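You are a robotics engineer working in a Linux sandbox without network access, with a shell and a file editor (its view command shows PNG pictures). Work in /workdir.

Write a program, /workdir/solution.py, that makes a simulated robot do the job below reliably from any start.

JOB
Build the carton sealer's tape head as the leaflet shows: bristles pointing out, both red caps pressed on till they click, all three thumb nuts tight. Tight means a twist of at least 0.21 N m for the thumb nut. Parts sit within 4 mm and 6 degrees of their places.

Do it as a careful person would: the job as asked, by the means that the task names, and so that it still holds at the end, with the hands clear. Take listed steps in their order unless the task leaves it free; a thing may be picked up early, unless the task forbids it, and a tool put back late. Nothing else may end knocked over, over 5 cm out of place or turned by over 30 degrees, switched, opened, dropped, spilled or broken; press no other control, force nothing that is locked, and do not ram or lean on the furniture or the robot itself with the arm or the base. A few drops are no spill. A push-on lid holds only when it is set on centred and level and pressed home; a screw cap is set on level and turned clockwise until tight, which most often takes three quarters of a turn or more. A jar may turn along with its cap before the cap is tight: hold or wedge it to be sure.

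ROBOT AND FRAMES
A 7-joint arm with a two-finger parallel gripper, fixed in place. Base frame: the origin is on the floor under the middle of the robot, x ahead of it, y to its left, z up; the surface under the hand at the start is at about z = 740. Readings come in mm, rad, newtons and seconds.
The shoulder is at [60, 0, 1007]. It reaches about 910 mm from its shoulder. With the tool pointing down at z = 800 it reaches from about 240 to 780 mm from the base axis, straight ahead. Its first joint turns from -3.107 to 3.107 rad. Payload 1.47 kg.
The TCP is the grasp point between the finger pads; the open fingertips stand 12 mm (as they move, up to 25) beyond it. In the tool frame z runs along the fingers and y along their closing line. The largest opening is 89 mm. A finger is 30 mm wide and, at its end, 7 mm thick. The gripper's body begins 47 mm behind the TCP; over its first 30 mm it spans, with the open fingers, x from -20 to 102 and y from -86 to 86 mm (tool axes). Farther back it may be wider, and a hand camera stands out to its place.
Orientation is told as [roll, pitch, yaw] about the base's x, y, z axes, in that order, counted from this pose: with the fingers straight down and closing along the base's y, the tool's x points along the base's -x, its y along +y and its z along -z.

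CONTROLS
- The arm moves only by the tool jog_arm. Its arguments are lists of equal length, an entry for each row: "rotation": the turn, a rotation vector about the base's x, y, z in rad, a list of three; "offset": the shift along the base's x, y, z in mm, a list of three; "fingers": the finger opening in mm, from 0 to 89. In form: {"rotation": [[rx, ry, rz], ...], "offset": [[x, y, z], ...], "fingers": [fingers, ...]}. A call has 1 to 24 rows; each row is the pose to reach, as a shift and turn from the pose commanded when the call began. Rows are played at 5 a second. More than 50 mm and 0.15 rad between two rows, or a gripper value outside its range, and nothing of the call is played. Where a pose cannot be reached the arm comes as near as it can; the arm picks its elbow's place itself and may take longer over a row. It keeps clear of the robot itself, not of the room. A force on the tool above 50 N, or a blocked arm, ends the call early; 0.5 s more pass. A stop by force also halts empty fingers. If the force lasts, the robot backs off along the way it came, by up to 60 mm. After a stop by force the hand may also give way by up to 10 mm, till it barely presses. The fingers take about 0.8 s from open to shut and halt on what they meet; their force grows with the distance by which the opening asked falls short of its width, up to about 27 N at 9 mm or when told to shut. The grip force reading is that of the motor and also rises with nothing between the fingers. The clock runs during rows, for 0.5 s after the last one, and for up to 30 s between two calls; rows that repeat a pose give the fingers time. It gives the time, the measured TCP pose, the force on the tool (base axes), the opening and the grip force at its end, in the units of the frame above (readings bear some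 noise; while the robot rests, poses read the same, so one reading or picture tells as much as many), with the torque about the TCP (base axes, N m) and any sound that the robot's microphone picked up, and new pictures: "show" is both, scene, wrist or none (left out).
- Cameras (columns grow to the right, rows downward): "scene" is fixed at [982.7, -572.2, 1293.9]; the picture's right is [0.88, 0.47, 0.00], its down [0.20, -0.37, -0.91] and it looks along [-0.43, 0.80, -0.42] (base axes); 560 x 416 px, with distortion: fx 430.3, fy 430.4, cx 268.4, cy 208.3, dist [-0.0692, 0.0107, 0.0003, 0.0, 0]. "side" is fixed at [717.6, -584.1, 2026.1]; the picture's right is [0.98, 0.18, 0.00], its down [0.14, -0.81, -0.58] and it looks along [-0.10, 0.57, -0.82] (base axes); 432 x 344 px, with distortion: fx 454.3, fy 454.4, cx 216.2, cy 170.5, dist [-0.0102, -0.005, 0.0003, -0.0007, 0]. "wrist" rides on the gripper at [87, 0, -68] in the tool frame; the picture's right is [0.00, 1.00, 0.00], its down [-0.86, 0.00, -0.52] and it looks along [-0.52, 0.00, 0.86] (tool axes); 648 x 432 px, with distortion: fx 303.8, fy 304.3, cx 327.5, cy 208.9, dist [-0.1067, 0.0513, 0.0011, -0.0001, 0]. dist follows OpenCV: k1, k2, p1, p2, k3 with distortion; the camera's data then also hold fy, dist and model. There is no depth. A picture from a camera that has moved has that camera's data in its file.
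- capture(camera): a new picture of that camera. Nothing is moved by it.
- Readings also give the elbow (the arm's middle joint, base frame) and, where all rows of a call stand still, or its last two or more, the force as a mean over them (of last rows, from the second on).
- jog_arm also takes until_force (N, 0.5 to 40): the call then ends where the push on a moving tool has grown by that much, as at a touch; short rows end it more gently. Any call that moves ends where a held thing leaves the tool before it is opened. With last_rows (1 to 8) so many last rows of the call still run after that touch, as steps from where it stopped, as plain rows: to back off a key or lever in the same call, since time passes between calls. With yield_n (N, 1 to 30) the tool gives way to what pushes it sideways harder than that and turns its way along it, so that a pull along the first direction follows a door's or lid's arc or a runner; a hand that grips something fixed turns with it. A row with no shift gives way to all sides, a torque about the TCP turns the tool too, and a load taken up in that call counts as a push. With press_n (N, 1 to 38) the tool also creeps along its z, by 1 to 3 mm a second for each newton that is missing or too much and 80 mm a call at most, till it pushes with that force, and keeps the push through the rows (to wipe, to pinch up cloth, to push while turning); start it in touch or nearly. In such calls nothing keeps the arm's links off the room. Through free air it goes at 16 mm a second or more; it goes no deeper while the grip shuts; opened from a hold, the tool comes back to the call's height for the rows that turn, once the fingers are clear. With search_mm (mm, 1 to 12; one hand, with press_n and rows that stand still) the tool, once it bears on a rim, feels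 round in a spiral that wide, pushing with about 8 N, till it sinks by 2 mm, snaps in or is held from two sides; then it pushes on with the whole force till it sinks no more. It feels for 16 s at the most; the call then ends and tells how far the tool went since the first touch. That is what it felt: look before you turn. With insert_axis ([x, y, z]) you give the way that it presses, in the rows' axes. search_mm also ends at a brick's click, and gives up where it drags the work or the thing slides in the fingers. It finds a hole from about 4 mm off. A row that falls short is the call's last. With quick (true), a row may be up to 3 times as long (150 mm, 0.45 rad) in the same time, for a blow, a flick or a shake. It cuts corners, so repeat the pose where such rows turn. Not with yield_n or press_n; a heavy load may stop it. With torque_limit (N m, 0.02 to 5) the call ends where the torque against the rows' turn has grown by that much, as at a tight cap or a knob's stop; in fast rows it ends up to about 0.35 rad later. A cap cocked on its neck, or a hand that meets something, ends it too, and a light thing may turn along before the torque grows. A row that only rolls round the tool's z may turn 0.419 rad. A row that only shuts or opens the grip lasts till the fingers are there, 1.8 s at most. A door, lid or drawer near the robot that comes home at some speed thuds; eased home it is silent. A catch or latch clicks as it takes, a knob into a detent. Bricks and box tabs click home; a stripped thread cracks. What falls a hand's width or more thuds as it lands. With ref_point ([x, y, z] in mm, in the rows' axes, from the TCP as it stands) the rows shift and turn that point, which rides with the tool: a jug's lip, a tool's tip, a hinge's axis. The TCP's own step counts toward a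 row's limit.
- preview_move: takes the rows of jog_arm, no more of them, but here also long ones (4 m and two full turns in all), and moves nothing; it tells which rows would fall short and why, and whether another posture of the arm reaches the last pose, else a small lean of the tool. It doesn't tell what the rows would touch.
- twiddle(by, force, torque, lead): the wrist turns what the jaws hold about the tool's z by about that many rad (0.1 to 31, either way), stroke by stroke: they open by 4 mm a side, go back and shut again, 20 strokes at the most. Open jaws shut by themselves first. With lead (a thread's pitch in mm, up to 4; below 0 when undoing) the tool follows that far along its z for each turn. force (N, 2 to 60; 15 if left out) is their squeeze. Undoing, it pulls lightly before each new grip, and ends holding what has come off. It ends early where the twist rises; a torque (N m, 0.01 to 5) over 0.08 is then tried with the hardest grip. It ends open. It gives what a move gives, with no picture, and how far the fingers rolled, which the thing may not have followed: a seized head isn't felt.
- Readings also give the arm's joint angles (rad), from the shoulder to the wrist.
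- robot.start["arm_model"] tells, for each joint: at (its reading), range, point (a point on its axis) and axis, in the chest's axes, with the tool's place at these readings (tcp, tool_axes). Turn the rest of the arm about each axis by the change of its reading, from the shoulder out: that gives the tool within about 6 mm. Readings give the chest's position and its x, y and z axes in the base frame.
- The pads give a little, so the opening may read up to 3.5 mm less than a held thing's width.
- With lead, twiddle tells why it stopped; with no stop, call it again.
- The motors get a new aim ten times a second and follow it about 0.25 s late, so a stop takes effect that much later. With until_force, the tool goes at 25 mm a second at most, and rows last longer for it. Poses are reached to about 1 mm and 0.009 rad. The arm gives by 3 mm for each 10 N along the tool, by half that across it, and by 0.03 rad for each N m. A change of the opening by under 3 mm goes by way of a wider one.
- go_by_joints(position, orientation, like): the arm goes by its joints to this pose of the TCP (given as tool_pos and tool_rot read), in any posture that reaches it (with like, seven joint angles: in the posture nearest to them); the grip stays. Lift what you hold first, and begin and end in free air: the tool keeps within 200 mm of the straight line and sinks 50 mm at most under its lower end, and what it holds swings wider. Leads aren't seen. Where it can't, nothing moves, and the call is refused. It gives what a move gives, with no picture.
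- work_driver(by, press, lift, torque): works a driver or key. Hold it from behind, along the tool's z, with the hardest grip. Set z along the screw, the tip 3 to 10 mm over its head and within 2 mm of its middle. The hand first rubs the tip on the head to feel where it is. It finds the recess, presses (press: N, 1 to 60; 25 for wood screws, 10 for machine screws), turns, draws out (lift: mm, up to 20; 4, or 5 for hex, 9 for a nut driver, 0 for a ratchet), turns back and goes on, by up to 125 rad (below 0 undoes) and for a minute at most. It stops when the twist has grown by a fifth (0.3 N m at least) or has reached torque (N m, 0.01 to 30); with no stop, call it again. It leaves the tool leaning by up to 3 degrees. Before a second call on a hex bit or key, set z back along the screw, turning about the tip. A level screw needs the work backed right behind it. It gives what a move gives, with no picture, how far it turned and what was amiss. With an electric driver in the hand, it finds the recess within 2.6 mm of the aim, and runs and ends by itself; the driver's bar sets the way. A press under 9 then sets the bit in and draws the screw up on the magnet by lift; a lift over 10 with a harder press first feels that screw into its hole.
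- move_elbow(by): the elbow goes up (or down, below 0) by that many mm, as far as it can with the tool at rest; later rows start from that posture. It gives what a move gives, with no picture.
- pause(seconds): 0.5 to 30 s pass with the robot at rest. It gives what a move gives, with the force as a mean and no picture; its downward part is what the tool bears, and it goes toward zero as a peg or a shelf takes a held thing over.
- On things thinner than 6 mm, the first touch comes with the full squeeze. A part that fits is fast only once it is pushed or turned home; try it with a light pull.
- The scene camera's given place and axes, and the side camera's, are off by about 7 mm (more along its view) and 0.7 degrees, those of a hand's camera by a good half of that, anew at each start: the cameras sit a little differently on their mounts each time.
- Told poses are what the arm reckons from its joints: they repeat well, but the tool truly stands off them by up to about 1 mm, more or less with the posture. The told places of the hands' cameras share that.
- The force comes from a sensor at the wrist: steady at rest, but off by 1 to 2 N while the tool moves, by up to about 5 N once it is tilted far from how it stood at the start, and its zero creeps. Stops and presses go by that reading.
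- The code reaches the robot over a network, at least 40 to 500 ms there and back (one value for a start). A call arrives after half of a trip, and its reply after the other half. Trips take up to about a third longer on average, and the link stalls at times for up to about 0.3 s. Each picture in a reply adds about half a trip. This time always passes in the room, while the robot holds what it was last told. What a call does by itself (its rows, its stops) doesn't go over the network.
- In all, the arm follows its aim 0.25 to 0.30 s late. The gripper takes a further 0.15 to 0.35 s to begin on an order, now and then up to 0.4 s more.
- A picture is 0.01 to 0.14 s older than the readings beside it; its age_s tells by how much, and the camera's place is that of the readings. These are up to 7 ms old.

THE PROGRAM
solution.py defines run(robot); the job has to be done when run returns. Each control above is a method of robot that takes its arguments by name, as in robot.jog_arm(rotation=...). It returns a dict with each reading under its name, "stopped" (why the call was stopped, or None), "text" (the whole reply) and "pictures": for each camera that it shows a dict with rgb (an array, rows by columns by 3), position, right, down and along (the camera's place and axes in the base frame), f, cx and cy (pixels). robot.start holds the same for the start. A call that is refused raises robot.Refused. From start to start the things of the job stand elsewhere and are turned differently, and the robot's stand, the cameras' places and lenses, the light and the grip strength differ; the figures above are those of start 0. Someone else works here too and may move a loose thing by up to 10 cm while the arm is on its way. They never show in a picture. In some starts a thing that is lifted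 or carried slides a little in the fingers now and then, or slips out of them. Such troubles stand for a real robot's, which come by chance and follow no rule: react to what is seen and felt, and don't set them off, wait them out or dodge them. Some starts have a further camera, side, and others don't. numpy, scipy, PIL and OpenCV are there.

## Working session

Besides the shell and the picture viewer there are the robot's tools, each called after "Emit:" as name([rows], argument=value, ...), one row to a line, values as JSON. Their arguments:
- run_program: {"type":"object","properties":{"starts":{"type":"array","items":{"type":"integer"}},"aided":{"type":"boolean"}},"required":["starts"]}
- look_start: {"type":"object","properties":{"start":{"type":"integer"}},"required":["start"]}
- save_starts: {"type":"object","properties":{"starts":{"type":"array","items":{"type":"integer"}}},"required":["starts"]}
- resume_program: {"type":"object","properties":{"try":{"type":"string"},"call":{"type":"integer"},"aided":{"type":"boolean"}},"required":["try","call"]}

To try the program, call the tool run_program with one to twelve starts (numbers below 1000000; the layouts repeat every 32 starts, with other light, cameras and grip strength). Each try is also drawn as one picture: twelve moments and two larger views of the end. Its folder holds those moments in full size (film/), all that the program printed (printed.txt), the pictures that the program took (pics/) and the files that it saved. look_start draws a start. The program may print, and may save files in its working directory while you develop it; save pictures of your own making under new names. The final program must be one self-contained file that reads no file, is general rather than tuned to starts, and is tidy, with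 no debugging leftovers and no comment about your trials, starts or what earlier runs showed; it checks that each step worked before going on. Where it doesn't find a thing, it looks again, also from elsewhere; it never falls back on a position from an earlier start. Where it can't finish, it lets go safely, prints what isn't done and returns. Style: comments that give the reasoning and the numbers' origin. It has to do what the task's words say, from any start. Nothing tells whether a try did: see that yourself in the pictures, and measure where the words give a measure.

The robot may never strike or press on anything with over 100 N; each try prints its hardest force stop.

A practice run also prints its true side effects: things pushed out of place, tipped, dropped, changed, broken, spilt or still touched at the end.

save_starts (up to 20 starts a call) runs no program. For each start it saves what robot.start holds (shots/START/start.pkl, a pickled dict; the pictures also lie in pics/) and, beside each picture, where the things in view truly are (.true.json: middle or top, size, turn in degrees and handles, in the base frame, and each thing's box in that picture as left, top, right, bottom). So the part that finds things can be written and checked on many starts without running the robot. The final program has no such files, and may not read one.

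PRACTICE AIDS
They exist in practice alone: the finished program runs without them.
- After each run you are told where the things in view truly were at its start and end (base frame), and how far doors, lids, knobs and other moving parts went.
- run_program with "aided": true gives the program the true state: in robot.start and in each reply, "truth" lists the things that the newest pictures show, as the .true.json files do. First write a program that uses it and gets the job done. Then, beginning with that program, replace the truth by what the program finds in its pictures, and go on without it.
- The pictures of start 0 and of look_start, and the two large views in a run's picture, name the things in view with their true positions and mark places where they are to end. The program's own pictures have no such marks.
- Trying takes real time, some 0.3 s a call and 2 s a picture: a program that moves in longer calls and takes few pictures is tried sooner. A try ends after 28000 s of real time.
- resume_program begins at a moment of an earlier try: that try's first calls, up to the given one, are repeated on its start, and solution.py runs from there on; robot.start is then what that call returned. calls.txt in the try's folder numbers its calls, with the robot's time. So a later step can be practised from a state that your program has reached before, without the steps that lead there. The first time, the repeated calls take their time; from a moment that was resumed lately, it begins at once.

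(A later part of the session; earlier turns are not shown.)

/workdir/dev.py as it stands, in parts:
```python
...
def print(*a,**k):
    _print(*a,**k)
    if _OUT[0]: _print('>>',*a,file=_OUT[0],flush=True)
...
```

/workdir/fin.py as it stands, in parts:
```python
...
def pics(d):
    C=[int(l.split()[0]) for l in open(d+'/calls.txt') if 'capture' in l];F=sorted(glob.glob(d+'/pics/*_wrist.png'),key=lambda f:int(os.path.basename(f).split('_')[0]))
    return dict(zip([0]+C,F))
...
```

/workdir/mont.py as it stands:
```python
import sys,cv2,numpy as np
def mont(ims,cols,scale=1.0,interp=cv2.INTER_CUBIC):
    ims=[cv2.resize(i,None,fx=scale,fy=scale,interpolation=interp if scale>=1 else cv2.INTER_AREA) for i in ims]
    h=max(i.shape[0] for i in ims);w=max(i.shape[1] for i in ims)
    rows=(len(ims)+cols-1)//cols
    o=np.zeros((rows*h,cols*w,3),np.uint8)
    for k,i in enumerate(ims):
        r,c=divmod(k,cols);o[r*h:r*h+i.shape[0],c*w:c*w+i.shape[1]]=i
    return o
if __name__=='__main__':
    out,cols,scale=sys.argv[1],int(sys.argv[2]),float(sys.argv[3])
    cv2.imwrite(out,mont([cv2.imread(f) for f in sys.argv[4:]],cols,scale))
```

View /tmp/a.png

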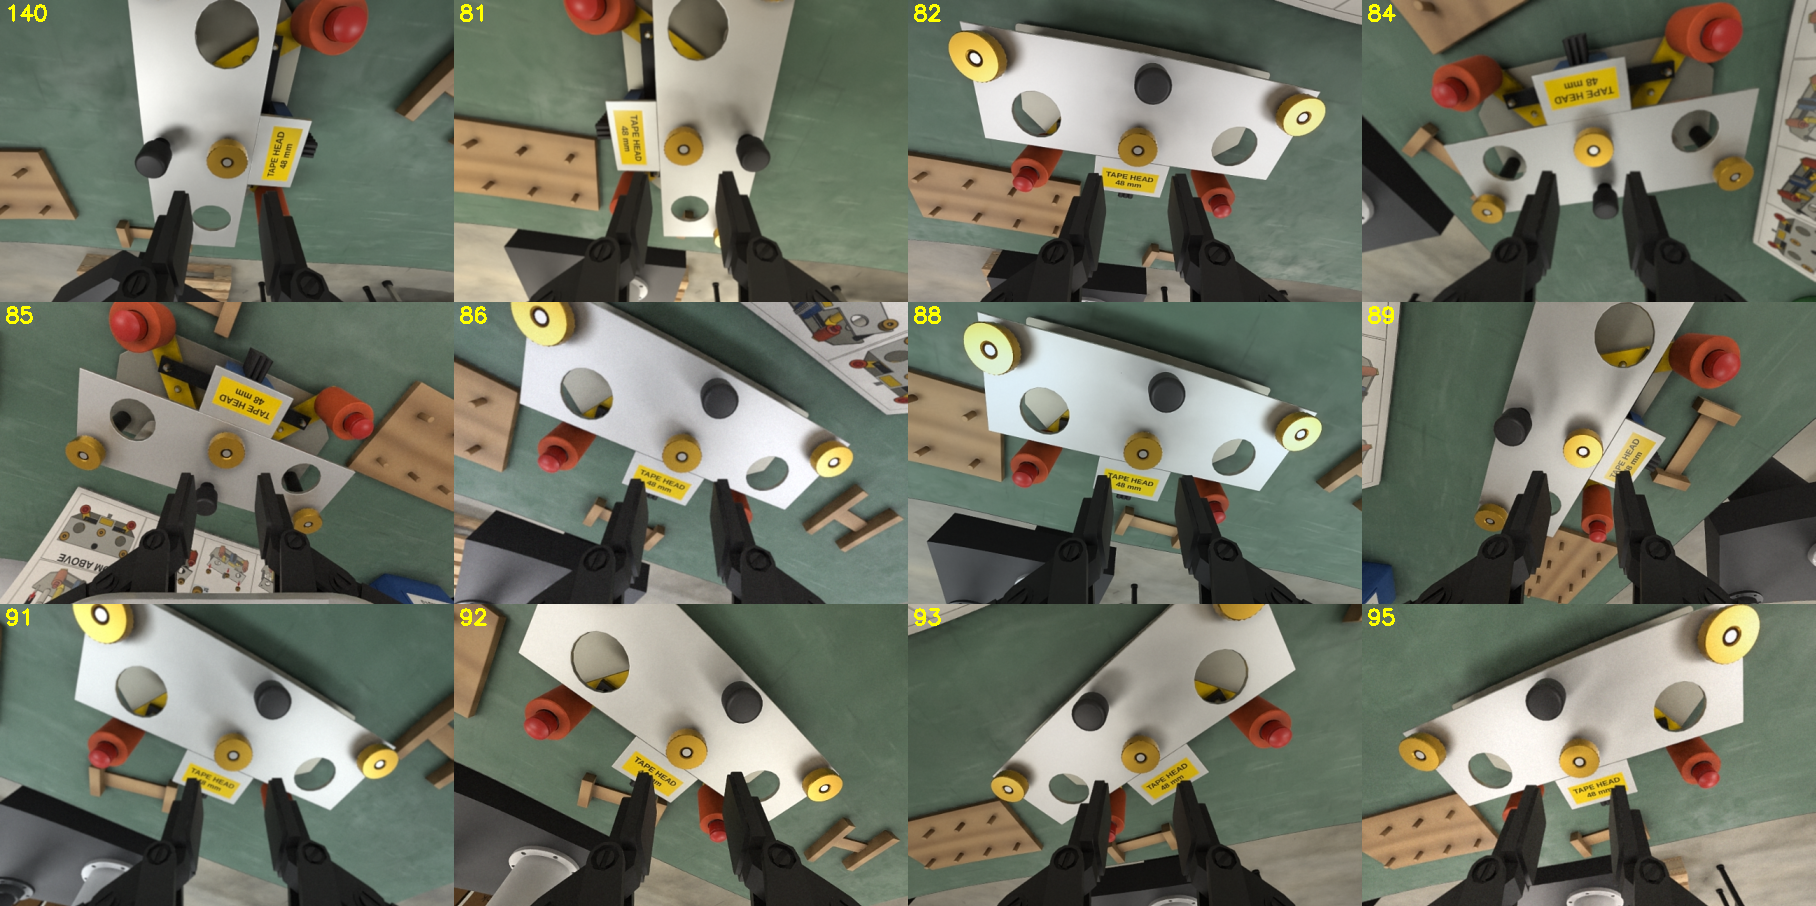

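View /workdir/runs/019_start81/film.png

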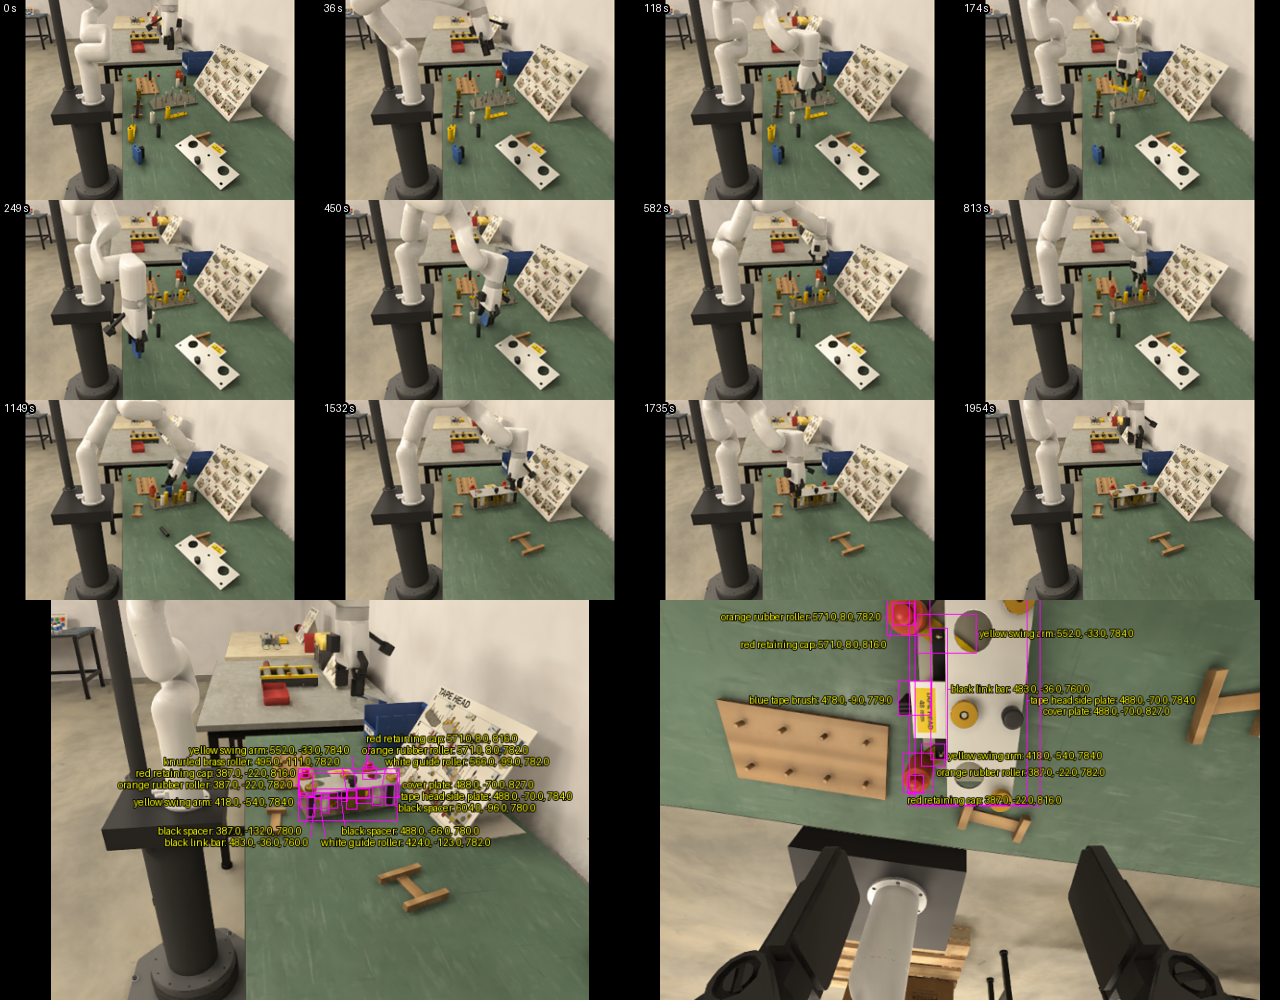

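```bash
cd /workdir; cat > /tmp/m.py <<'E'
import sys; sys.path.insert(0,'/workdir')
import glob,os,cv2
from mont import mont
O=[]
for d in sorted(glob.glob('/workdir/runs/019_start*')):
    F=sorted(glob.glob(d+'/film/*.png'));im=cv2.imread(F[-1]);h,w=im.shape[:2]
    im=cv2.resize(im[int(.25*h):int(.75*h),int(.28*w):int(.78*w)],(450,335),interpolation=cv2.INTER_CUBIC);O.append(cv2.putText(im,d.split('start')[-1],(5,20),0,.7,(0,255,255),2))
print(h,w);cv2.imwrite('/tmp/a.png',mont(O,4))
E
python3 /tmp/m.py
for s in 84 140 89; do echo == $s; awk '{printf "%s:%d:%s ", $1,$2,substr($4,1,1)}' runs/019_start$s/calls.txt | fold -w 4000; echo; done | cut -c1-4200 | head -12
```

```text
400 640
== 84
1:1:j 2:4:g 3:6:j 4:6:c 5:9:j 6:9:c 7:11:j 8:12:c 9:14:j 10:14:c 11:15:j 12:18:g 13:20:j 14:20:c 15:22:j 16:22:c 17:24:j 18:24:c 19:26:j 20:26:c 21:29:j 22:29:c 23:30:j 24:32:g 25:34:j 26:34:c 27:62:j 28:62:c 29:64:j 30:67:g 31:69:j 32:69:c 33:74:j 34:74:c 35:109:j 36:110:j 37:110:c 38:118:j 39:119:j 40:119:c 41:121:j 42:124:j 43:124:c 44:126:j 45:126:c 46:128:j 47:131:j 48:133:j 49:134:j 50:135:c 51:144:j 52:144:c 53:153:j 54:155:j 55:155:c 56:156:j 57:163:j 58:164:j 59:164:c 60:165:j 61:165:c 62:168:j 63:171:j 64:173:j 65:174:j 66:174:c 67:179:j 68:179:c 69:185:j 70:186:j 71:186:c 72:188:j 73:192:j 74:192:c 75:194:j 76:194:c 77:196:j 78:198:j 79:199:j 80:201:j 81:201:c 82:207:j 83:207:c 84:212:j 85:214:j 86:214:c 87:216:j 88:222:j 89:224:j 90:224:c 91:226:j 92:226:c 93:227:j 94:227:c 95:229:j 96:229:c 97:231:j 98:233:j 99:235:j 100:237:j 101:238:j 102:238:c 103:252:j 104:252:c 105:269:j 106:271:j 107:271:c 108:272:j 109:275:j 110:275:c 111:277:j 112:277:c 113:279:j 114:283:j 115:284:j 116:286:j 117:286:c 118:305:j 119:305:c 120:323:j 121:325:j 122:325:c 123:326:j 124:330:j 125:330:c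 126:332:j 127:332:c 128:334:j 129:338:j 130:339:j 131:340:j 132:340:c 133:347:j 134:347:c 135:353:j 136:354:j 137:354:c 138:356:j 139:361:j 140:361:c 141:362:j 142:363:c 143:365:j 144:367:j 145:369:j 146:370:j 147:370:c 148:378:j 149:379:j 150:380:c 151:385:j 152:386:j 153:386:c 154:388:j 155:395:j 156:397:j 157:397:c 158:399:j 159:399:c 160:401:j 161:403:j 162:405:j 163:406:j 164:407:c 165:421:j 166:421:c 167:437:j 168:438:j 169:438:c 170:440:j 171:444:j 172:444:c 173:445:j 174:446:c 175:448:j 176:451:j 177:453:j 178:454:j 179:454:c 180:466:j 181:466:c 182:476:j 183:477:j 184:477:c 185:479:j 186:484:j 187:484:c 188:486:j 189:486:c 190:488:j 191:492:j 192:493:j 193:494:j 194:494:c 195:511:j 196:511:c 197:531:j 198:533:j 199:533:c 200:534:j 201:541:j 202:541:c 203:543:j 204:543:c 205:545:j 206:549:j 207:550:j 208:552:j 209:552:c 210:568:j 211:568:c 212:581:j 213:583:j 214:583:c 215:584:j 216:588:j 217:588:c 218:590:j 219:590:c 220:592:j 221:596:j 222:598:j 223:599:j 224:599:c 225:613:j 226:613:c 227:626:j 228:627:j 229:627:c 230:629:j 231:633:j 232:633:c 233:634:j 234:635:c 235:637:j 236:641:j 237:642:j 238:644:j 239:644:c 240:660:j 241:661:c 242:676:j 243:678:j 244:678:c 245:679:j 246:683:j 247:683:c 248:684:j 249:685:c 250:687:j 251:689:j 252:689:j 253:693:j 254:695:j 255:696:j 256:696:c 257:707:j 258:707:c 259:715:j 260:716:j 261:716:c 262:718:j 263:723:j 264:723:c 265:725:j 266:725:c 267:727:j 268:730:j 269:731:j 270:733:j 271:733:c 272:738:j 273:739:c 274:742:j 275:746:j 276:748:j 277:749:j 278:751:j 279:753:j 280:753:c 281:754:j 282:755:c 283:756:j 284:756:c 285:764:j 286:764:c 287:771:j 288:773:j 289:773:c 290:774:j 291:779:j 292:779:c 293:780:j 294:781:c 295:782:j 296:782:c 297:784:j 298:785:j 299:853:t 300:854:j 301:916:t 302:918:j 303:942:t 304:944:j 305:945:j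 306:946:j 307:948:j 308:949:j 309:949:c 310:954:j 311:954:c 312:960:j 313:962:j 314:962:c 315:964:j 316:969:j 317:969:c 318:970:j 319:970:c 320:973:j 321:974:j 322:1039:t 323:1041:j 324:1104:t 325:1105:j 326:1140:t 327:1141:j 328:1143:j 329:1144:j 330:1145:j 331:1147:j 332:1147:c 333:1153:j 334:1153:c 335:1157:j 336:1158:g 337:1161:j 338:1165:j 339:1166:j 340:1166:c 341:1168:j 342:1173:j 343:1173:c 344:1174:j 345:1174:c 346:1177:j 347:1178:j 348:1242:t 349:1243:j 350:1306:t 351:1307:j 352:1364:t 353:1365:j 354:1366:j 355:1367:j 356:1369:j 357:1370:j 358:1370:c 359:1372:j 360:1373:j 
== 140
1:1:j 2:4:g 3:6:j 4:6:c 5:9:j 6:9:c 7:12:j 8:12:c 9:15:j 10:15:c 11:16:j 12:19:g 13:21:j 14:21:c 15:23:j 16:23:c 17:25:j 18:25:c 19:28:j 20:28:c 21:30:j 22:31:c 23:32:j 24:35:g 25:36:j 26:36:c 27:63:j 28:63:c 29:67:j 30:67:c 31:70:j 32:73:g 33:75:j 34:75:c 35:111:j 36:111:c 37:117:j 38:118:j 39:119:c 40:120:j 41:124:j 42:124:c 43:126:j 44:126:c 45:129:j 46:132:j 47:134:j 48:135:j 49:135:c 50:141:j 51:141:c 52:148:j 53:149:j 54:150:c 55:151:j 56:155:j 57:155:c 58:157:j 59:157:c 60:158:j 61:158:c 62:160:j 63:160:c 64:162:j 65:166:j 66:167:j 67:169:j 68:169:c 69:176:j 70:176:c 71:181:j 72:183:j 73:183:c 74:185:j 75:190:j 76:190:c 77:192:j 78:192:c 79:195:j 80:196:j 81:198:j 82:199:j 83:199:c 84:204:j 85:204:c 86:210:j 87:213:j 88:213:c 89:214:j 90:217:j 91:218:c 92:219:j 93:219:c 94:222:j 95:224:j 96:226:j 97:227:j 98:227:c 99:234:j 100:234:c 101:238:j 102:242:j 103:244:j 104:244:c 105:245:j 106:251:j 107:251:c 108:253:j 109:253:c 110:256:j 111:259:j 112:261:j 113:262:j 114:262:c 115:276:j 116:277:c 117:288:j 118:292:j 119:294:j 120:295:j 121:297:j 122:299:j 123:299:c 124:301:j 125:301:c 126:303:j 127:304:c 128:318:j 129:319:c 130:331:j 131:335:j 132:337:j 133:337:c 134:338:j 135:345:j 136:345:c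 137:346:j 138:347:c 139:349:j 140:353:j 141:354:j 142:355:j 143:356:c 144:361:j 145:361:c 146:368:j 147:369:j 148:369:c 149:371:j 150:375:j 151:376:c 152:377:j 153:377:c 154:380:j 155:382:j 156:384:j 157:385:j 158:386:c 159:394:j 160:394:c 161:401:j 162:402:j 163:402:c 164:404:j 165:410:j 166:411:c 167:412:j 168:412:c 169:415:j 170:417:j 171:419:j 172:420:j 173:420:c 174:435:j 175:435:c 176:449:j 177:451:j 178:451:c 179:453:j 180:455:j 181:455:c 182:457:j 183:457:c 184:460:j 185:463:j 186:464:j 187:466:j 188:466:c 189:479:j 190:480:c 191:493:j 192:495:j 193:495:c 194:496:j 195:499:j 196:499:c 197:501:j 198:501:c 199:503:j 200:506:j 201:508:j 202:509:j 203:509:c 204:523:j 205:524:c 206:538:j 207:539:j 208:540:c 209:541:j 210:546:j 211:546:c 212:548:j 213:548:c 214:551:j 215:554:j 216:555:j 217:557:j 218:557:c 219:574:j 220:574:c 221:592:j 222:593:j 223:594:c 224:595:j 225:597:j 226:598:c 227:599:j 228:599:c 229:602:j 230:606:j 231:608:j 232:609:j 233:610:c 234:622:j 235:623:c 236:634:j 237:636:j 238:636:c 239:638:j 240:641:j 241:641:c 242:643:j 243:643:c 244:646:j 245:650:j 246:651:j 247:653:j 248:653:c 249:660:j 250:660:c 251:667:j 252:669:j 253:669:c 254:671:j 255:673:j 256:674:c 257:675:j 258:675:c 259:678:j 260:680:j 261:680:j 262:684:j 263:686:j 264:687:j 265:687:c 266:693:j 267:693:c 268:698:j 269:700:j 270:700:c 271:702:j 272:705:j 273:706:c 274:708:j 275:708:c 276:710:j 277:713:j 278:714:j 279:716:j 280:716:c 281:721:j 282:721:c 283:728:j 284:730:j 285:730:c 286:732:j 287:734:j 288:734:c 289:736:j 290:736:c 291:738:j 292:740:j 293:805:t 294:806:j 295:870:t 296:871:j 297:906:t 298:908:j 299:909:j 300:910:j 301:912:j 302:913:j 303:914:c 304:920:j 305:920:c 306:927:j 307:929:j 308:929:c 309:931:j 310:935:j 311:935:c 312:937:j 313:937:c 314:939:j 315:941:j 316:941:c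 317:942:j 318:942:c 319:945:j 320:946:j 321:1012:t 322:1013:j 323:1074:t 324:1075:j 325:1111:t 326:1112:j 327:1114:j 328:1115:j 329:1116:j 330:1118:j 331:1118:c 332:1124:j 333:1125:c 334:1132:j 335:1134:j 336:1134:c 337:1136:j 338:1143:j 339:1144:j 340:1144:c 341:1145:j 342:1147:j 343:1149:j 344:1150:j 345:1154:j 346:1155:c 347:1160:j 348:1162:j 349:1162:c 350:1164:j 351:1167:j 352:1167:c 353:1168:j 354:1169:c 355:1171:j 356:1173:j 357:1237:t 358:1239:j 359:1301:t 360:1302:j 361:1336:t 362:1337:j 363:1339:j 364:1340:j 365:1341:j 366:1343:j 367:1343:c 368:1344:j 369:1346:j 
== 89
1:0:j 2:4:g 3:6:j 4:7:c 5:9:j 6:10:c 7:13:j 8:13:c 9:16:j 10:16:c 11:18:j 12:20:g 13:22:j 14:23:c 15:25:j 16:25:c 17:27:j 18:28:c 19:31:j 20:31:c 21:33:j 22:34:c 23:35:j 24:38:g 25:40:j 26:40:c 27:68:j 28:68:c 29:70:j 30:74:g 31:76:j 32:76:c 33:81:j 34:81:c 35:114:j 36:114:c 37:123:j 38:125:j 39:125:c 40:127:j 41:131:j 42:132:c 43:136:j 44:136:c 45:139:j 46:143:j 47:145:j 48:146:j 49:147:c 50:154:j 51:154:c 52:161:j 53:162:j 54:163:c 55:165:j 56:167:j 57:168:c 58:169:j 59:170:c 60:173:j 61:176:j 62:178:j 63:180:j 64:180:c 65:185:j 66:185:c 67:191:j 68:193:j 69:193:c 70:195:j 71:202:j 72:204:j 73:204:c 74:206:j 75:206:c 76:209:j 77:211:j 78:212:j 79:214:j 80:214:c 81:222:j 82:222:c 83:229:j 84:231:j 85:231:c 86:233:j 87:240:j 88:240:c 89:242:j 90:242:c 91:245:j 92:247:j 93:249:j 94:250:j 95:251:c 96:267:j 97:267:c 98:281:j 99:283:j 100:283:c 101:285:j 102:289:j 103:289:c 104:291:j 105:291:c 106:294:j 107:297:j 108:299:j 109:301:j 110:301:c 111:306:j 112:307:c 113:312:j 114:314:j 115:314:c 116:316:j 117:322:j 118:322:c 119:324:j 120:325:c 121:327:j 122:331:j 123:332:j 124:334:j 125:334:c 126:341:j 127:342:c 128:348:j 129:349:j 130:350:c 131:351:j 132:356:j 133:357:c 134:359:j 135:359:c 136:362:j 137:364:j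 138:366:j 139:367:j 140:368:c 141:373:j 142:374:c 143:380:j 144:381:j 145:382:c 146:384:j 147:390:j 148:390:c 149:392:j 150:392:c 151:395:j 152:397:j 153:399:j 154:401:j 155:401:c 156:418:j 157:418:c 158:435:j 159:437:j 160:437:c 161:439:j 162:441:j 163:442:c 164:443:j 165:444:c 166:447:j 167:450:j 168:451:j 169:453:j 170:453:c 171:468:j 172:469:c 173:482:j 174:483:j 175:484:c 176:486:j 177:491:j 178:492:c 179:493:j 180:494:c 181:496:j 182:500:j 183:501:j 184:503:j 185:503:c 186:518:j 187:518:c 188:532:j 189:534:j 190:535:c 191:536:j 192:540:j 193:540:c 194:542:j 195:542:c 196:545:j 197:548:j 198:550:j 199:552:j 200:552:c 201:568:j 202:568:c 203:586:j 204:587:j 205:588:c 206:590:j 207:593:j 208:593:c 209:595:j 210:595:c 211:598:j 212:602:j 213:604:j 214:606:j 215:606:c 216:621:j 217:621:c 218:635:j 219:637:j 220:637:c 221:639:j 222:645:j 223:647:j 224:647:c 225:649:j 226:649:c 227:652:j 228:654:j 229:655:j 230:656:j 231:657:j 232:661:j 233:663:j 234:665:j 235:665:c 236:683:j 237:683:c 238:698:j 239:700:j 240:700:c 241:702:j 242:707:j 243:707:c 244:709:j 245:709:c 246:712:j 247:716:j 248:718:j 249:720:j 250:720:c 251:727:j 252:727:c 253:732:j 254:734:j 255:734:c 256:736:j 257:741:j 258:741:c 259:747:j 260:747:c 261:750:j 262:753:j 263:755:j 264:756:j 265:757:c 266:760:j 267:761:c 268:764:j 269:766:j 270:769:j 271:770:c 272:772:j 273:772:c 274:774:j 275:775:c 276:792:j 277:792:c 278:806:j 279:809:j 280:809:c 281:812:j 282:814:j 283:814:c 284:817:j 285:817:c 286:818:j 287:819:c 288:820:j 289:820:c 290:823:j 291:826:j 292:827:j 293:829:j 294:829:c 295:835:j 296:835:c 297:841:j 298:844:j 299:844:c 300:846:j 301:851:j 302:851:c 303:853:j 304:853:c 305:856:j 306:858:j 307:922:t 308:924:j 309:986:t 310:988:j 311:1062:t 312:1064:j 313:1065:j 314:1067:j 315:1068:j 316:1070:j 317:1070:c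 318:1076:j 319:1076:c 320:1082:j 321:1084:j 322:1085:c 323:1087:j 324:1092:j 325:1092:c 326:1094:j 327:1094:c 328:1097:j 329:1099:j 330:1164:t 331:1165:j 332:1226:t 333:1228:j 334:1265:t 335:1267:j 336:1268:j 337:1270:j 338:1271:j 339:1273:j 340:1273:c 341:1281:j 342:1286:g 343:1289:j 344:1289:c 345:1298:j 346:1300:j 347:1301:c 348:1303:j 349:1310:j 350:1312:j 351:1313:c 352:1315:j 353:1317:j 354:1319:j 355:1320:j 356:1329:j 357:1329:c 358:1340:j 359:1342:j 360:1342:c 361:1344:j 362:1348:j 363:1348:c 364:1350:j 365:1350:c 366:1353:j 367:1355:j 368:1421:t 369:1422:j 370:1486:t 371:1488:j 372:1560:t 373:1561:j 374:1563:j 375:1564:j 376:1566:j 377:1568:j 378:1568:c 379:1570:j 380:1571:j 
```

View /tmp/a.png

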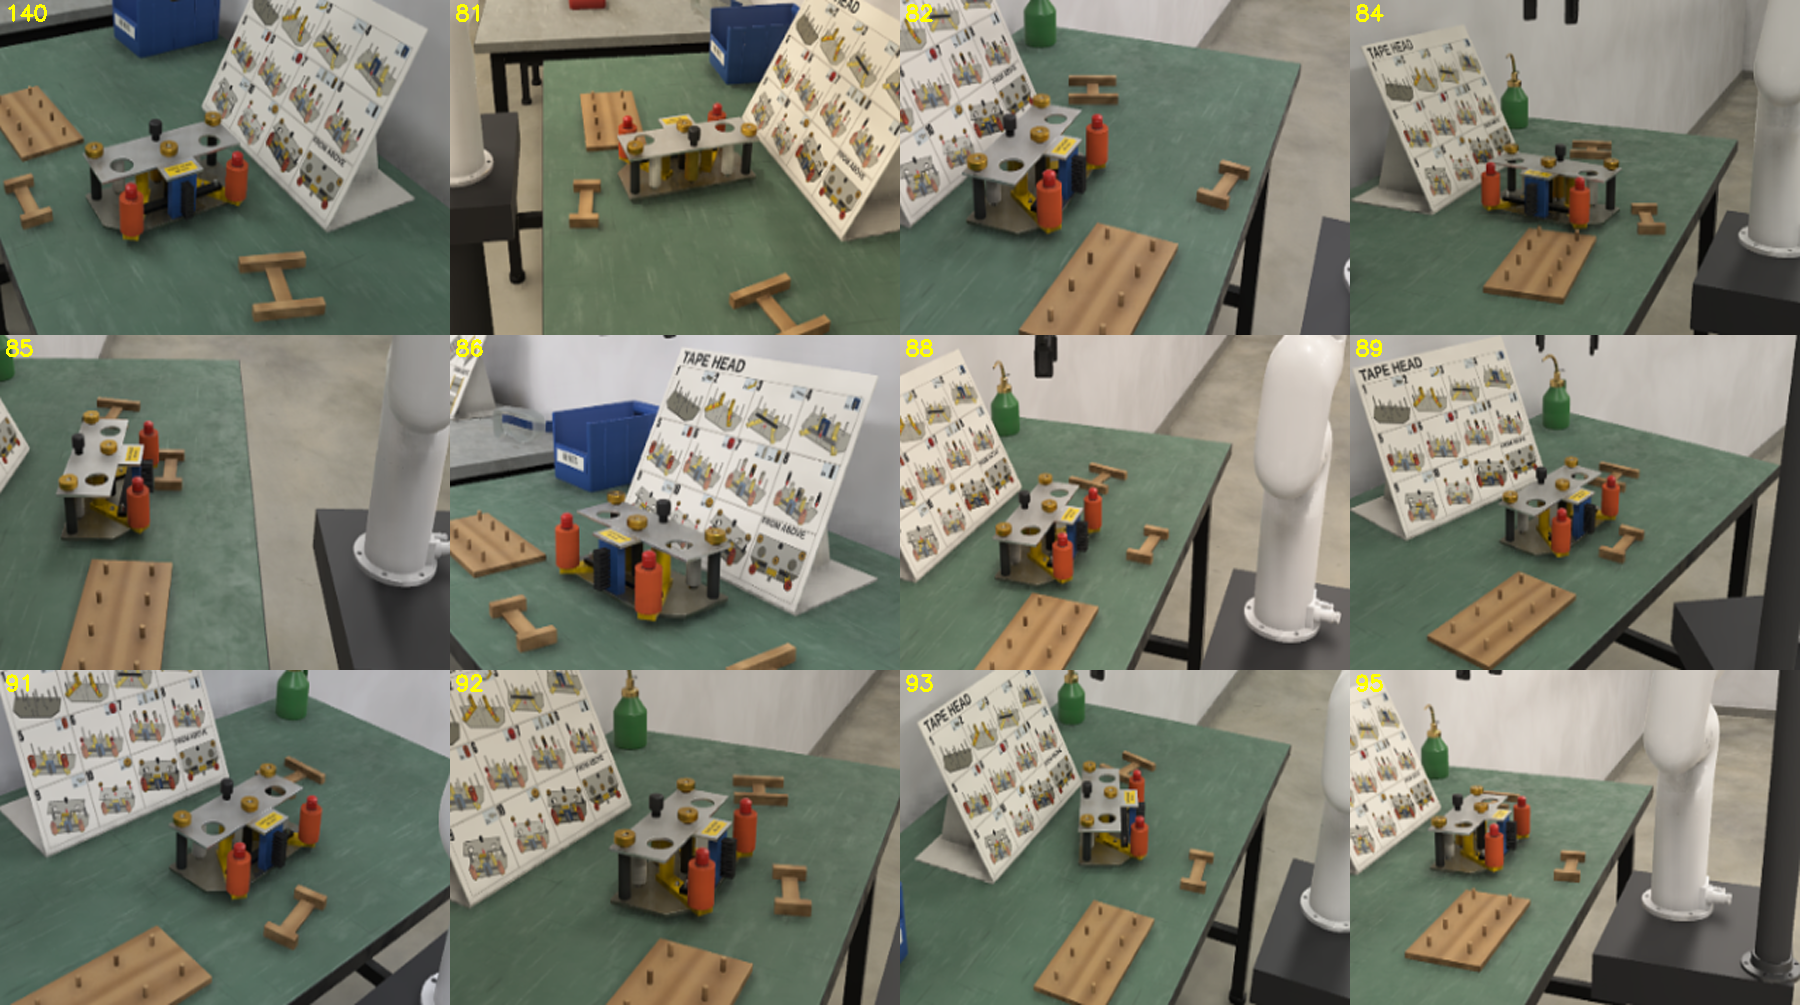

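```bash
cd /workdir; export OMP_NUM_THREADS=1; cat > /tmp/m.py <<'E'
import sys; sys.path.insert(0,'/workdir')
from fin import *
O=[]
for s,cs in ((84,(273,280,282,286)),(140,(116,123,125,129)),(89,(258,260,265,267)),(89,(271,273,277,294))):
    P=pics(f'runs/019_start{s}')
    for c in cs:
        im=cv2.resize(cv2.imread(P[c]),None,fx=.7,fy=.7,interpolation=cv2.INTER_AREA);O.append(cv2.putText(im,f'{s}:{c}',(5,20),0,.7,(0,255,255),2))
cv2.imwrite('/tmp/a.png',mont(O,4))
E
python3 /tmp/m.py
```

```text
(no output)
```

View /tmp/a.png

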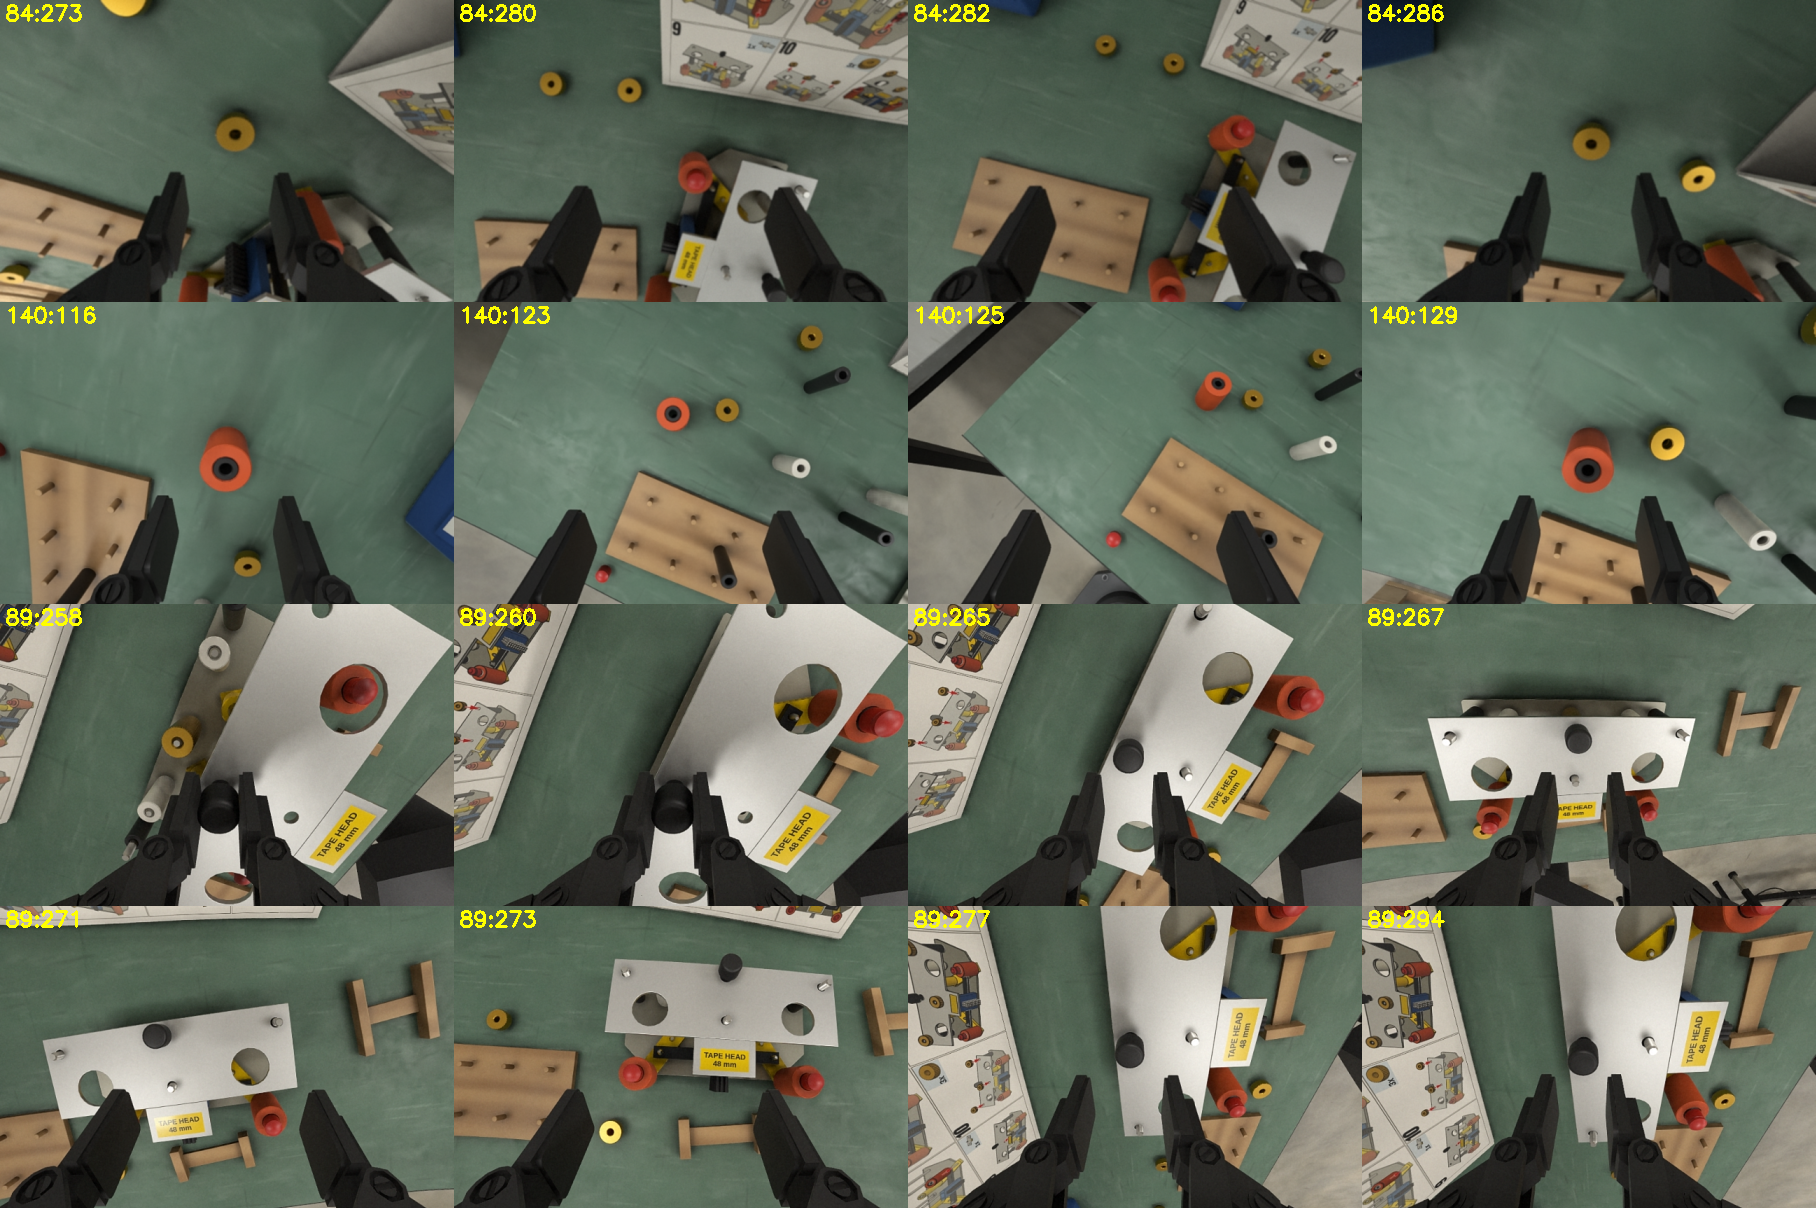

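```bash
cd /workdir; cat src/b_shapes.py; grep -n -i -E "start[s ]|run |trial|tried|earlier" solution.py | cut -c1-150
```

```text
# ----------------------------------------------------------------------------------------
# The things on the bench. Their sizes were measured by fitting these models to close-up
# pictures, to about 0.2 mm. A thing's own frame has z up and its origin on its underside.
# ----------------------------------------------------------------------------------------

UNSEEN, MAT, PALE, BLACK, YELLOW, ORANGE, RED, BLUE, WOOD = range(9)


class Shape:
    """solids: its body. edges: those that show well, besides its cylinders' contours. colours:
    the colour classes that fill its outline. levels: the heights at which it may be laid out.
    tumbles: the turns that it can come to rest in after a fall, the handiest first. round_:
    alike from all sides of its z axis. flips: other turns that leave it as it was."""

    def __init__(self, name, solids, edges, colours, levels=(0,), tumbles=(), round_=False, flips=()):
        self.name, self.solids, self.edges = name, solids, np.vstack([np.zeros((0, 6)), *edges])
        self.colours, self.levels, self.round, self.flips = colours, levels, round_, [pose(), *flips]
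        self.painted = [solid for solid in solids if solid.colour is not None]  # bare pins mirror any colour
        self.hull = np.vstack([solid.hull for solid in solids])
        self.middle = (self.hull.min(0) + self.hull.max(0)) / 2
        self.radius = np.linalg.norm(self.hull - self.middle, axis=1).max()
        self.height = self.hull[:, 2].max()
        self.bounds = box(*np.c_[self.hull.min(0), self.hull.max(0)].ravel())
        self.skin = np.vstack([solid.skin(2.5 if self.radius < 150 else 8.0) for solid in solids])
        self.rests = [pose()] + [grounded(self.hull, turn) for turn in tumbles]


def grounded(hull, turn):
    """The pose that turns a hull and puts its lowest point at z = 0."""
    return pose(-apply(pose(turn=turn), hull)[:, 2].min() * Z, turn)


def pin(x, y, radius, z0, top):
    """A pin's shank and the rim of its end face, inside a chamfer of about 0.3 radii."""
    return Cylinder(x, y, radius, z0, top - 0.3 * radius, None), circle(x, y, top, 0.7 * radius)


def tube(name, radius, height, bore, colours):
    """A roller or spacer, without its chamfers. It may stand on a peg of the board."""
    body = Cylinder(0, 0, radius, 1.1, height - 0.55, colours[0])
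    return Shape(name, [body], [circle(0, 0, 0, bore), circle(0, 0, height, bore)], colours,
                 (0, BOARD_HEIGHT), [np.pi / 2 * Y], True, [pose((height + 0.55) * Z, np.pi * X)])


DECK = 8.0                                           # top face of the side plate
STUDS = [(-110.0, 44.5), (110.0, 44.5), (0.0, -3.5)]
STUD_TOP, PIN_TOP, COLLAR_TOP = 88.5, 69.2, 14.0
STOP_PIN_TOP, BRUSH_PIN_TOP = 19.2, 38.2
ARM_THICKNESS, LINK_PIN_TOP, AXLE_TOP = 8.0, 24.0, 69.6
LINK_PIN_X, AXLE_X = 54.1, 90.0                      # along a swing arm, from its hub
REST_HEIGHT = 16.0                                   # the wooden rests of link bar and cover plate
BOARD_HEIGHT = 9.0
COVER_LEVEL, COVER_TOP = DECK + 62, DECK + 66        # on the spacers
ARM_SPREAD = np.radians(35)                          # as the stop pins set it


def side_plate():
    deck = Prism([(-125, 61.5), (-125, -23.5), (-85, -61.5), (85, -61.5), (125, -23.5), (125, 61.5)], 0, DECK, PALE)
    pins = [pin(x, y, 3.9, DECK, STUD_TOP) for x, y in STUDS]
    pins += [pin(x, 41.5, 3.9, COLLAR_TOP, PIN_TOP) for x in (-72, 0, 72)]
    for side in (-1, 1):
        pins += [pin(42 * side, 10.5, 4.9, DECK, PIN_TOP), pin(59.2 * side, -14.1, 2.4, DECK, STOP_PIN_TOP),
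                 pin(12 * side, -51.5, 2.6, DECK, BRUSH_PIN_TOP)]
    shanks, ends = zip(*pins)
    return Shape("side plate", [deck, *shanks], [outline(deck.corners, DECK), *ends], [PALE])


def swing_arm():
    bar, hub = box(-12, 102, -12, 12, 0, ARM_THICKNESS, YELLOW), Cylinder(0, 0, 11, ARM_THICKNESS, 60, YELLOW)
    shanks, ends = zip(pin(LINK_PIN_X, 0, 2.5, ARM_THICKNESS, LINK_PIN_TOP),
                       pin(AXLE_X, 0, 3.9, ARM_THICKNESS, AXLE_TOP))
    edges = [bar.edges(), circle(0, 0, 60.8, 5.6), circle(30, 0, ARM_THICKNESS, 3.6), *ends]
    return Shape("swing arm", [bar, hub, *shanks], edges, [YELLOW], tumbles=[1.59 * X, -1.59 * X])


def link_bar():
    bar = box(-82, 82, -7.9, 7.9, 0, 6.8, BLACK)
    edges = [bar.edges()] + [circle(x, 0, z, 3.5) for x in (-73, 73) for z in (0, 6.8)]
    flips = [pose(turn=np.pi * Z), pose(6.8 * Z, np.pi * X), pose(6.8 * Z, np.pi * Y)]
    return Shape("link bar", [bar], edges, [BLACK], (REST_HEIGHT, 0), flips=flips)


def tape_brush():
    block = box(-21.9, 21.9, -7, 7, 0, 60, BLUE)
    bristles = Prism([(-7.1, -27.2), (7.1, -27.2), (6.3, -7), (-6.3, -7)], 6, 54, BLACK)
    edges = [block.edges(), bristles.edges()] + [circle(x, 0, z, 3.5) for x in (-12, 12) for z in (0, 60)]
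    # It can lie on its back or side, and it can lie or stand propped on its bristles.
    tumbles = [rotvec(pose(turn=-np.pi / 2 * X) @ pose(turn=np.radians(roll) * Z)) for roll in (0, 90, 127.5)]
    tumbles.append(0.24 * X)
    return Shape("tape brush", [block, bristles], edges, [BLUE], tumbles=tumbles, flips=[pose(60 * Z, np.pi * Y)])


def cover_plate():
    solids = [box(-125, 125, -23.5, 61.5, 0, 3.9, PALE), box(-32, 32, -61.5, -23.5, 0, 3.9, PALE),
              Cylinder(0, 47.5, 6.8, 3.9, 15, BLACK), Cylinder(0, 47.5, 10.8, 15, 30.2, BLACK)]
    rim = [(-125, 61.5), (-125, -23.5), (-32, -23.5), (-32, -61.5), (32, -61.5), (32, -23.5), (125, -23.5), (125, 61.5)]
    edges = [outline(rim, 3.9), circle(-80, 4.5, 3.9, 18.9), circle(80, 4.5, 3.9, 18.9)]
    edges += [circle(x, y, 3.9, 4.7) for x, y in STUDS]
    return Shape("cover plate", solids, edges, [PALE, YELLOW], (0, REST_HEIGHT))


def retaining_cap():
    dome = Block(np.vstack([circle(0, 0, z, radius)[::2, :3] for z, radius in ((13.5, 7.5), (16.4, 3))]), RED)
    return Shape("red cap", [Cylinder(0, 0, 8.95, 0.5, 13.5, RED), dome], [circle(0, 0, 0, 4.8)], [RED, ORANGE],
                 tumbles=[np.pi / 2 * Y, np.pi * Y], round_=True)


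def thumb_nut():
    disc, boss = Cylinder(0, 0, 14.4, 5, 14.75, YELLOW), Cylinder(0, 0, 7.6, 0, 5, YELLOW)
    return Shape("thumb nut", [disc, boss], [circle(0, 0, z, 4.9) for z in (0, 15)],
                 [YELLOW], tumbles=[np.pi / 2 * Y, np.pi * Y], round_=True)


def leaflet():
    """A board 420 mm wide that leans back at 60 degrees, with the stand behind it."""
    corners = [(-210, 0, 5), (210, 0, 5), (210, 151, 265), (-210, 151, 265)]
    wedge = Block(corners + [(-210, 151, 5), (210, 151, 5)], PALE)
    return Shape("leaflet", [wedge], [line(corners[i - 1], corners[i]) for i in range(4)], [PALE, WOOD])


def parts_bin():
    """An open bin whose front is lower than its sides."""
    body = Block([(x, y, z) for x in (-68, 68) for y, z in [(0, 0), (0, 65), (45, 122), (215, 122), (215, 0)]], BLUE)
    return Shape("bin", [body], [outline(rectangle(-68, 68, 0, 215), 0)], [BLUE])


def peg_board():
    pegs = [Cylinder(x, y, 3.3, BOARD_HEIGHT, 33, WOOD) for x in (-93, -31, 31, 93) for y in (-35, 35)]
    board = box(-120, 120, -62, 62, 0, BOARD_HEIGHT, WOOD)
    return Shape("peg board", [board, *pegs], [outline(board.corners, BOARD_HEIGHT)], [WOOD])


PLATE, ARM, LINK, BRUSH, COVER = side_plate(), swing_arm(), link_bar(), tape_brush(), cover_plate()
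CAP, NUT, LEAFLET, BIN, BOARD = retaining_cap(), thumb_nut(), leaflet(), parts_bin(), peg_board()
RUBBER = tube("orange roller", 17.85, 50, 9.05, [ORANGE, RED])
GUIDE = tube("white roller", 11.0, 54, 4.8, [PALE])
BRASS = tube("brass roller", 12.65, 54, 4.9, [YELLOW])
SPACER = tube("black spacer", 8.8, 62, 4.9, [BLACK])
TUBES = [RUBBER, GUIDE, BRASS, SPACER]


class Thing:
    """One thing on the bench, with its pose in the base frame."""

    def __init__(self, shape, T):
        self.shape, self.T, self.mounted = shape, T, False
        self.tried = []  # the tool poses from which the hand has reached for it

    @property
    def middle(self):
        return apply(self.T, self.shape.middle)

8:nuts are run down and then tried with a measured twist. After any setback the hand is freed,
112:    """Range of t in which start + rate * t <= 0 holds in every column."""
113:    t = -start / np.where(np.abs(rate) < 1e-9, 1e-9, rate)
361:        self.tried = []  # the tool poses from which the hand has reached for it
598:    """As fit(), but the link bar is tried at several places along its length, since its long
810:            run = (view.project(places + edges[:samples, 3:] @ axes) - view.project(places)) @ [1, 1j]
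1375:            cost += 3 * sum(alike(pick, earlier, 10, 0.5) for earlier in thing.tried)  # these didn't get it away
1628:        thing.tried.append(plan.pick)
1793:        that comes to stand on that is tried a little to each side."""
```

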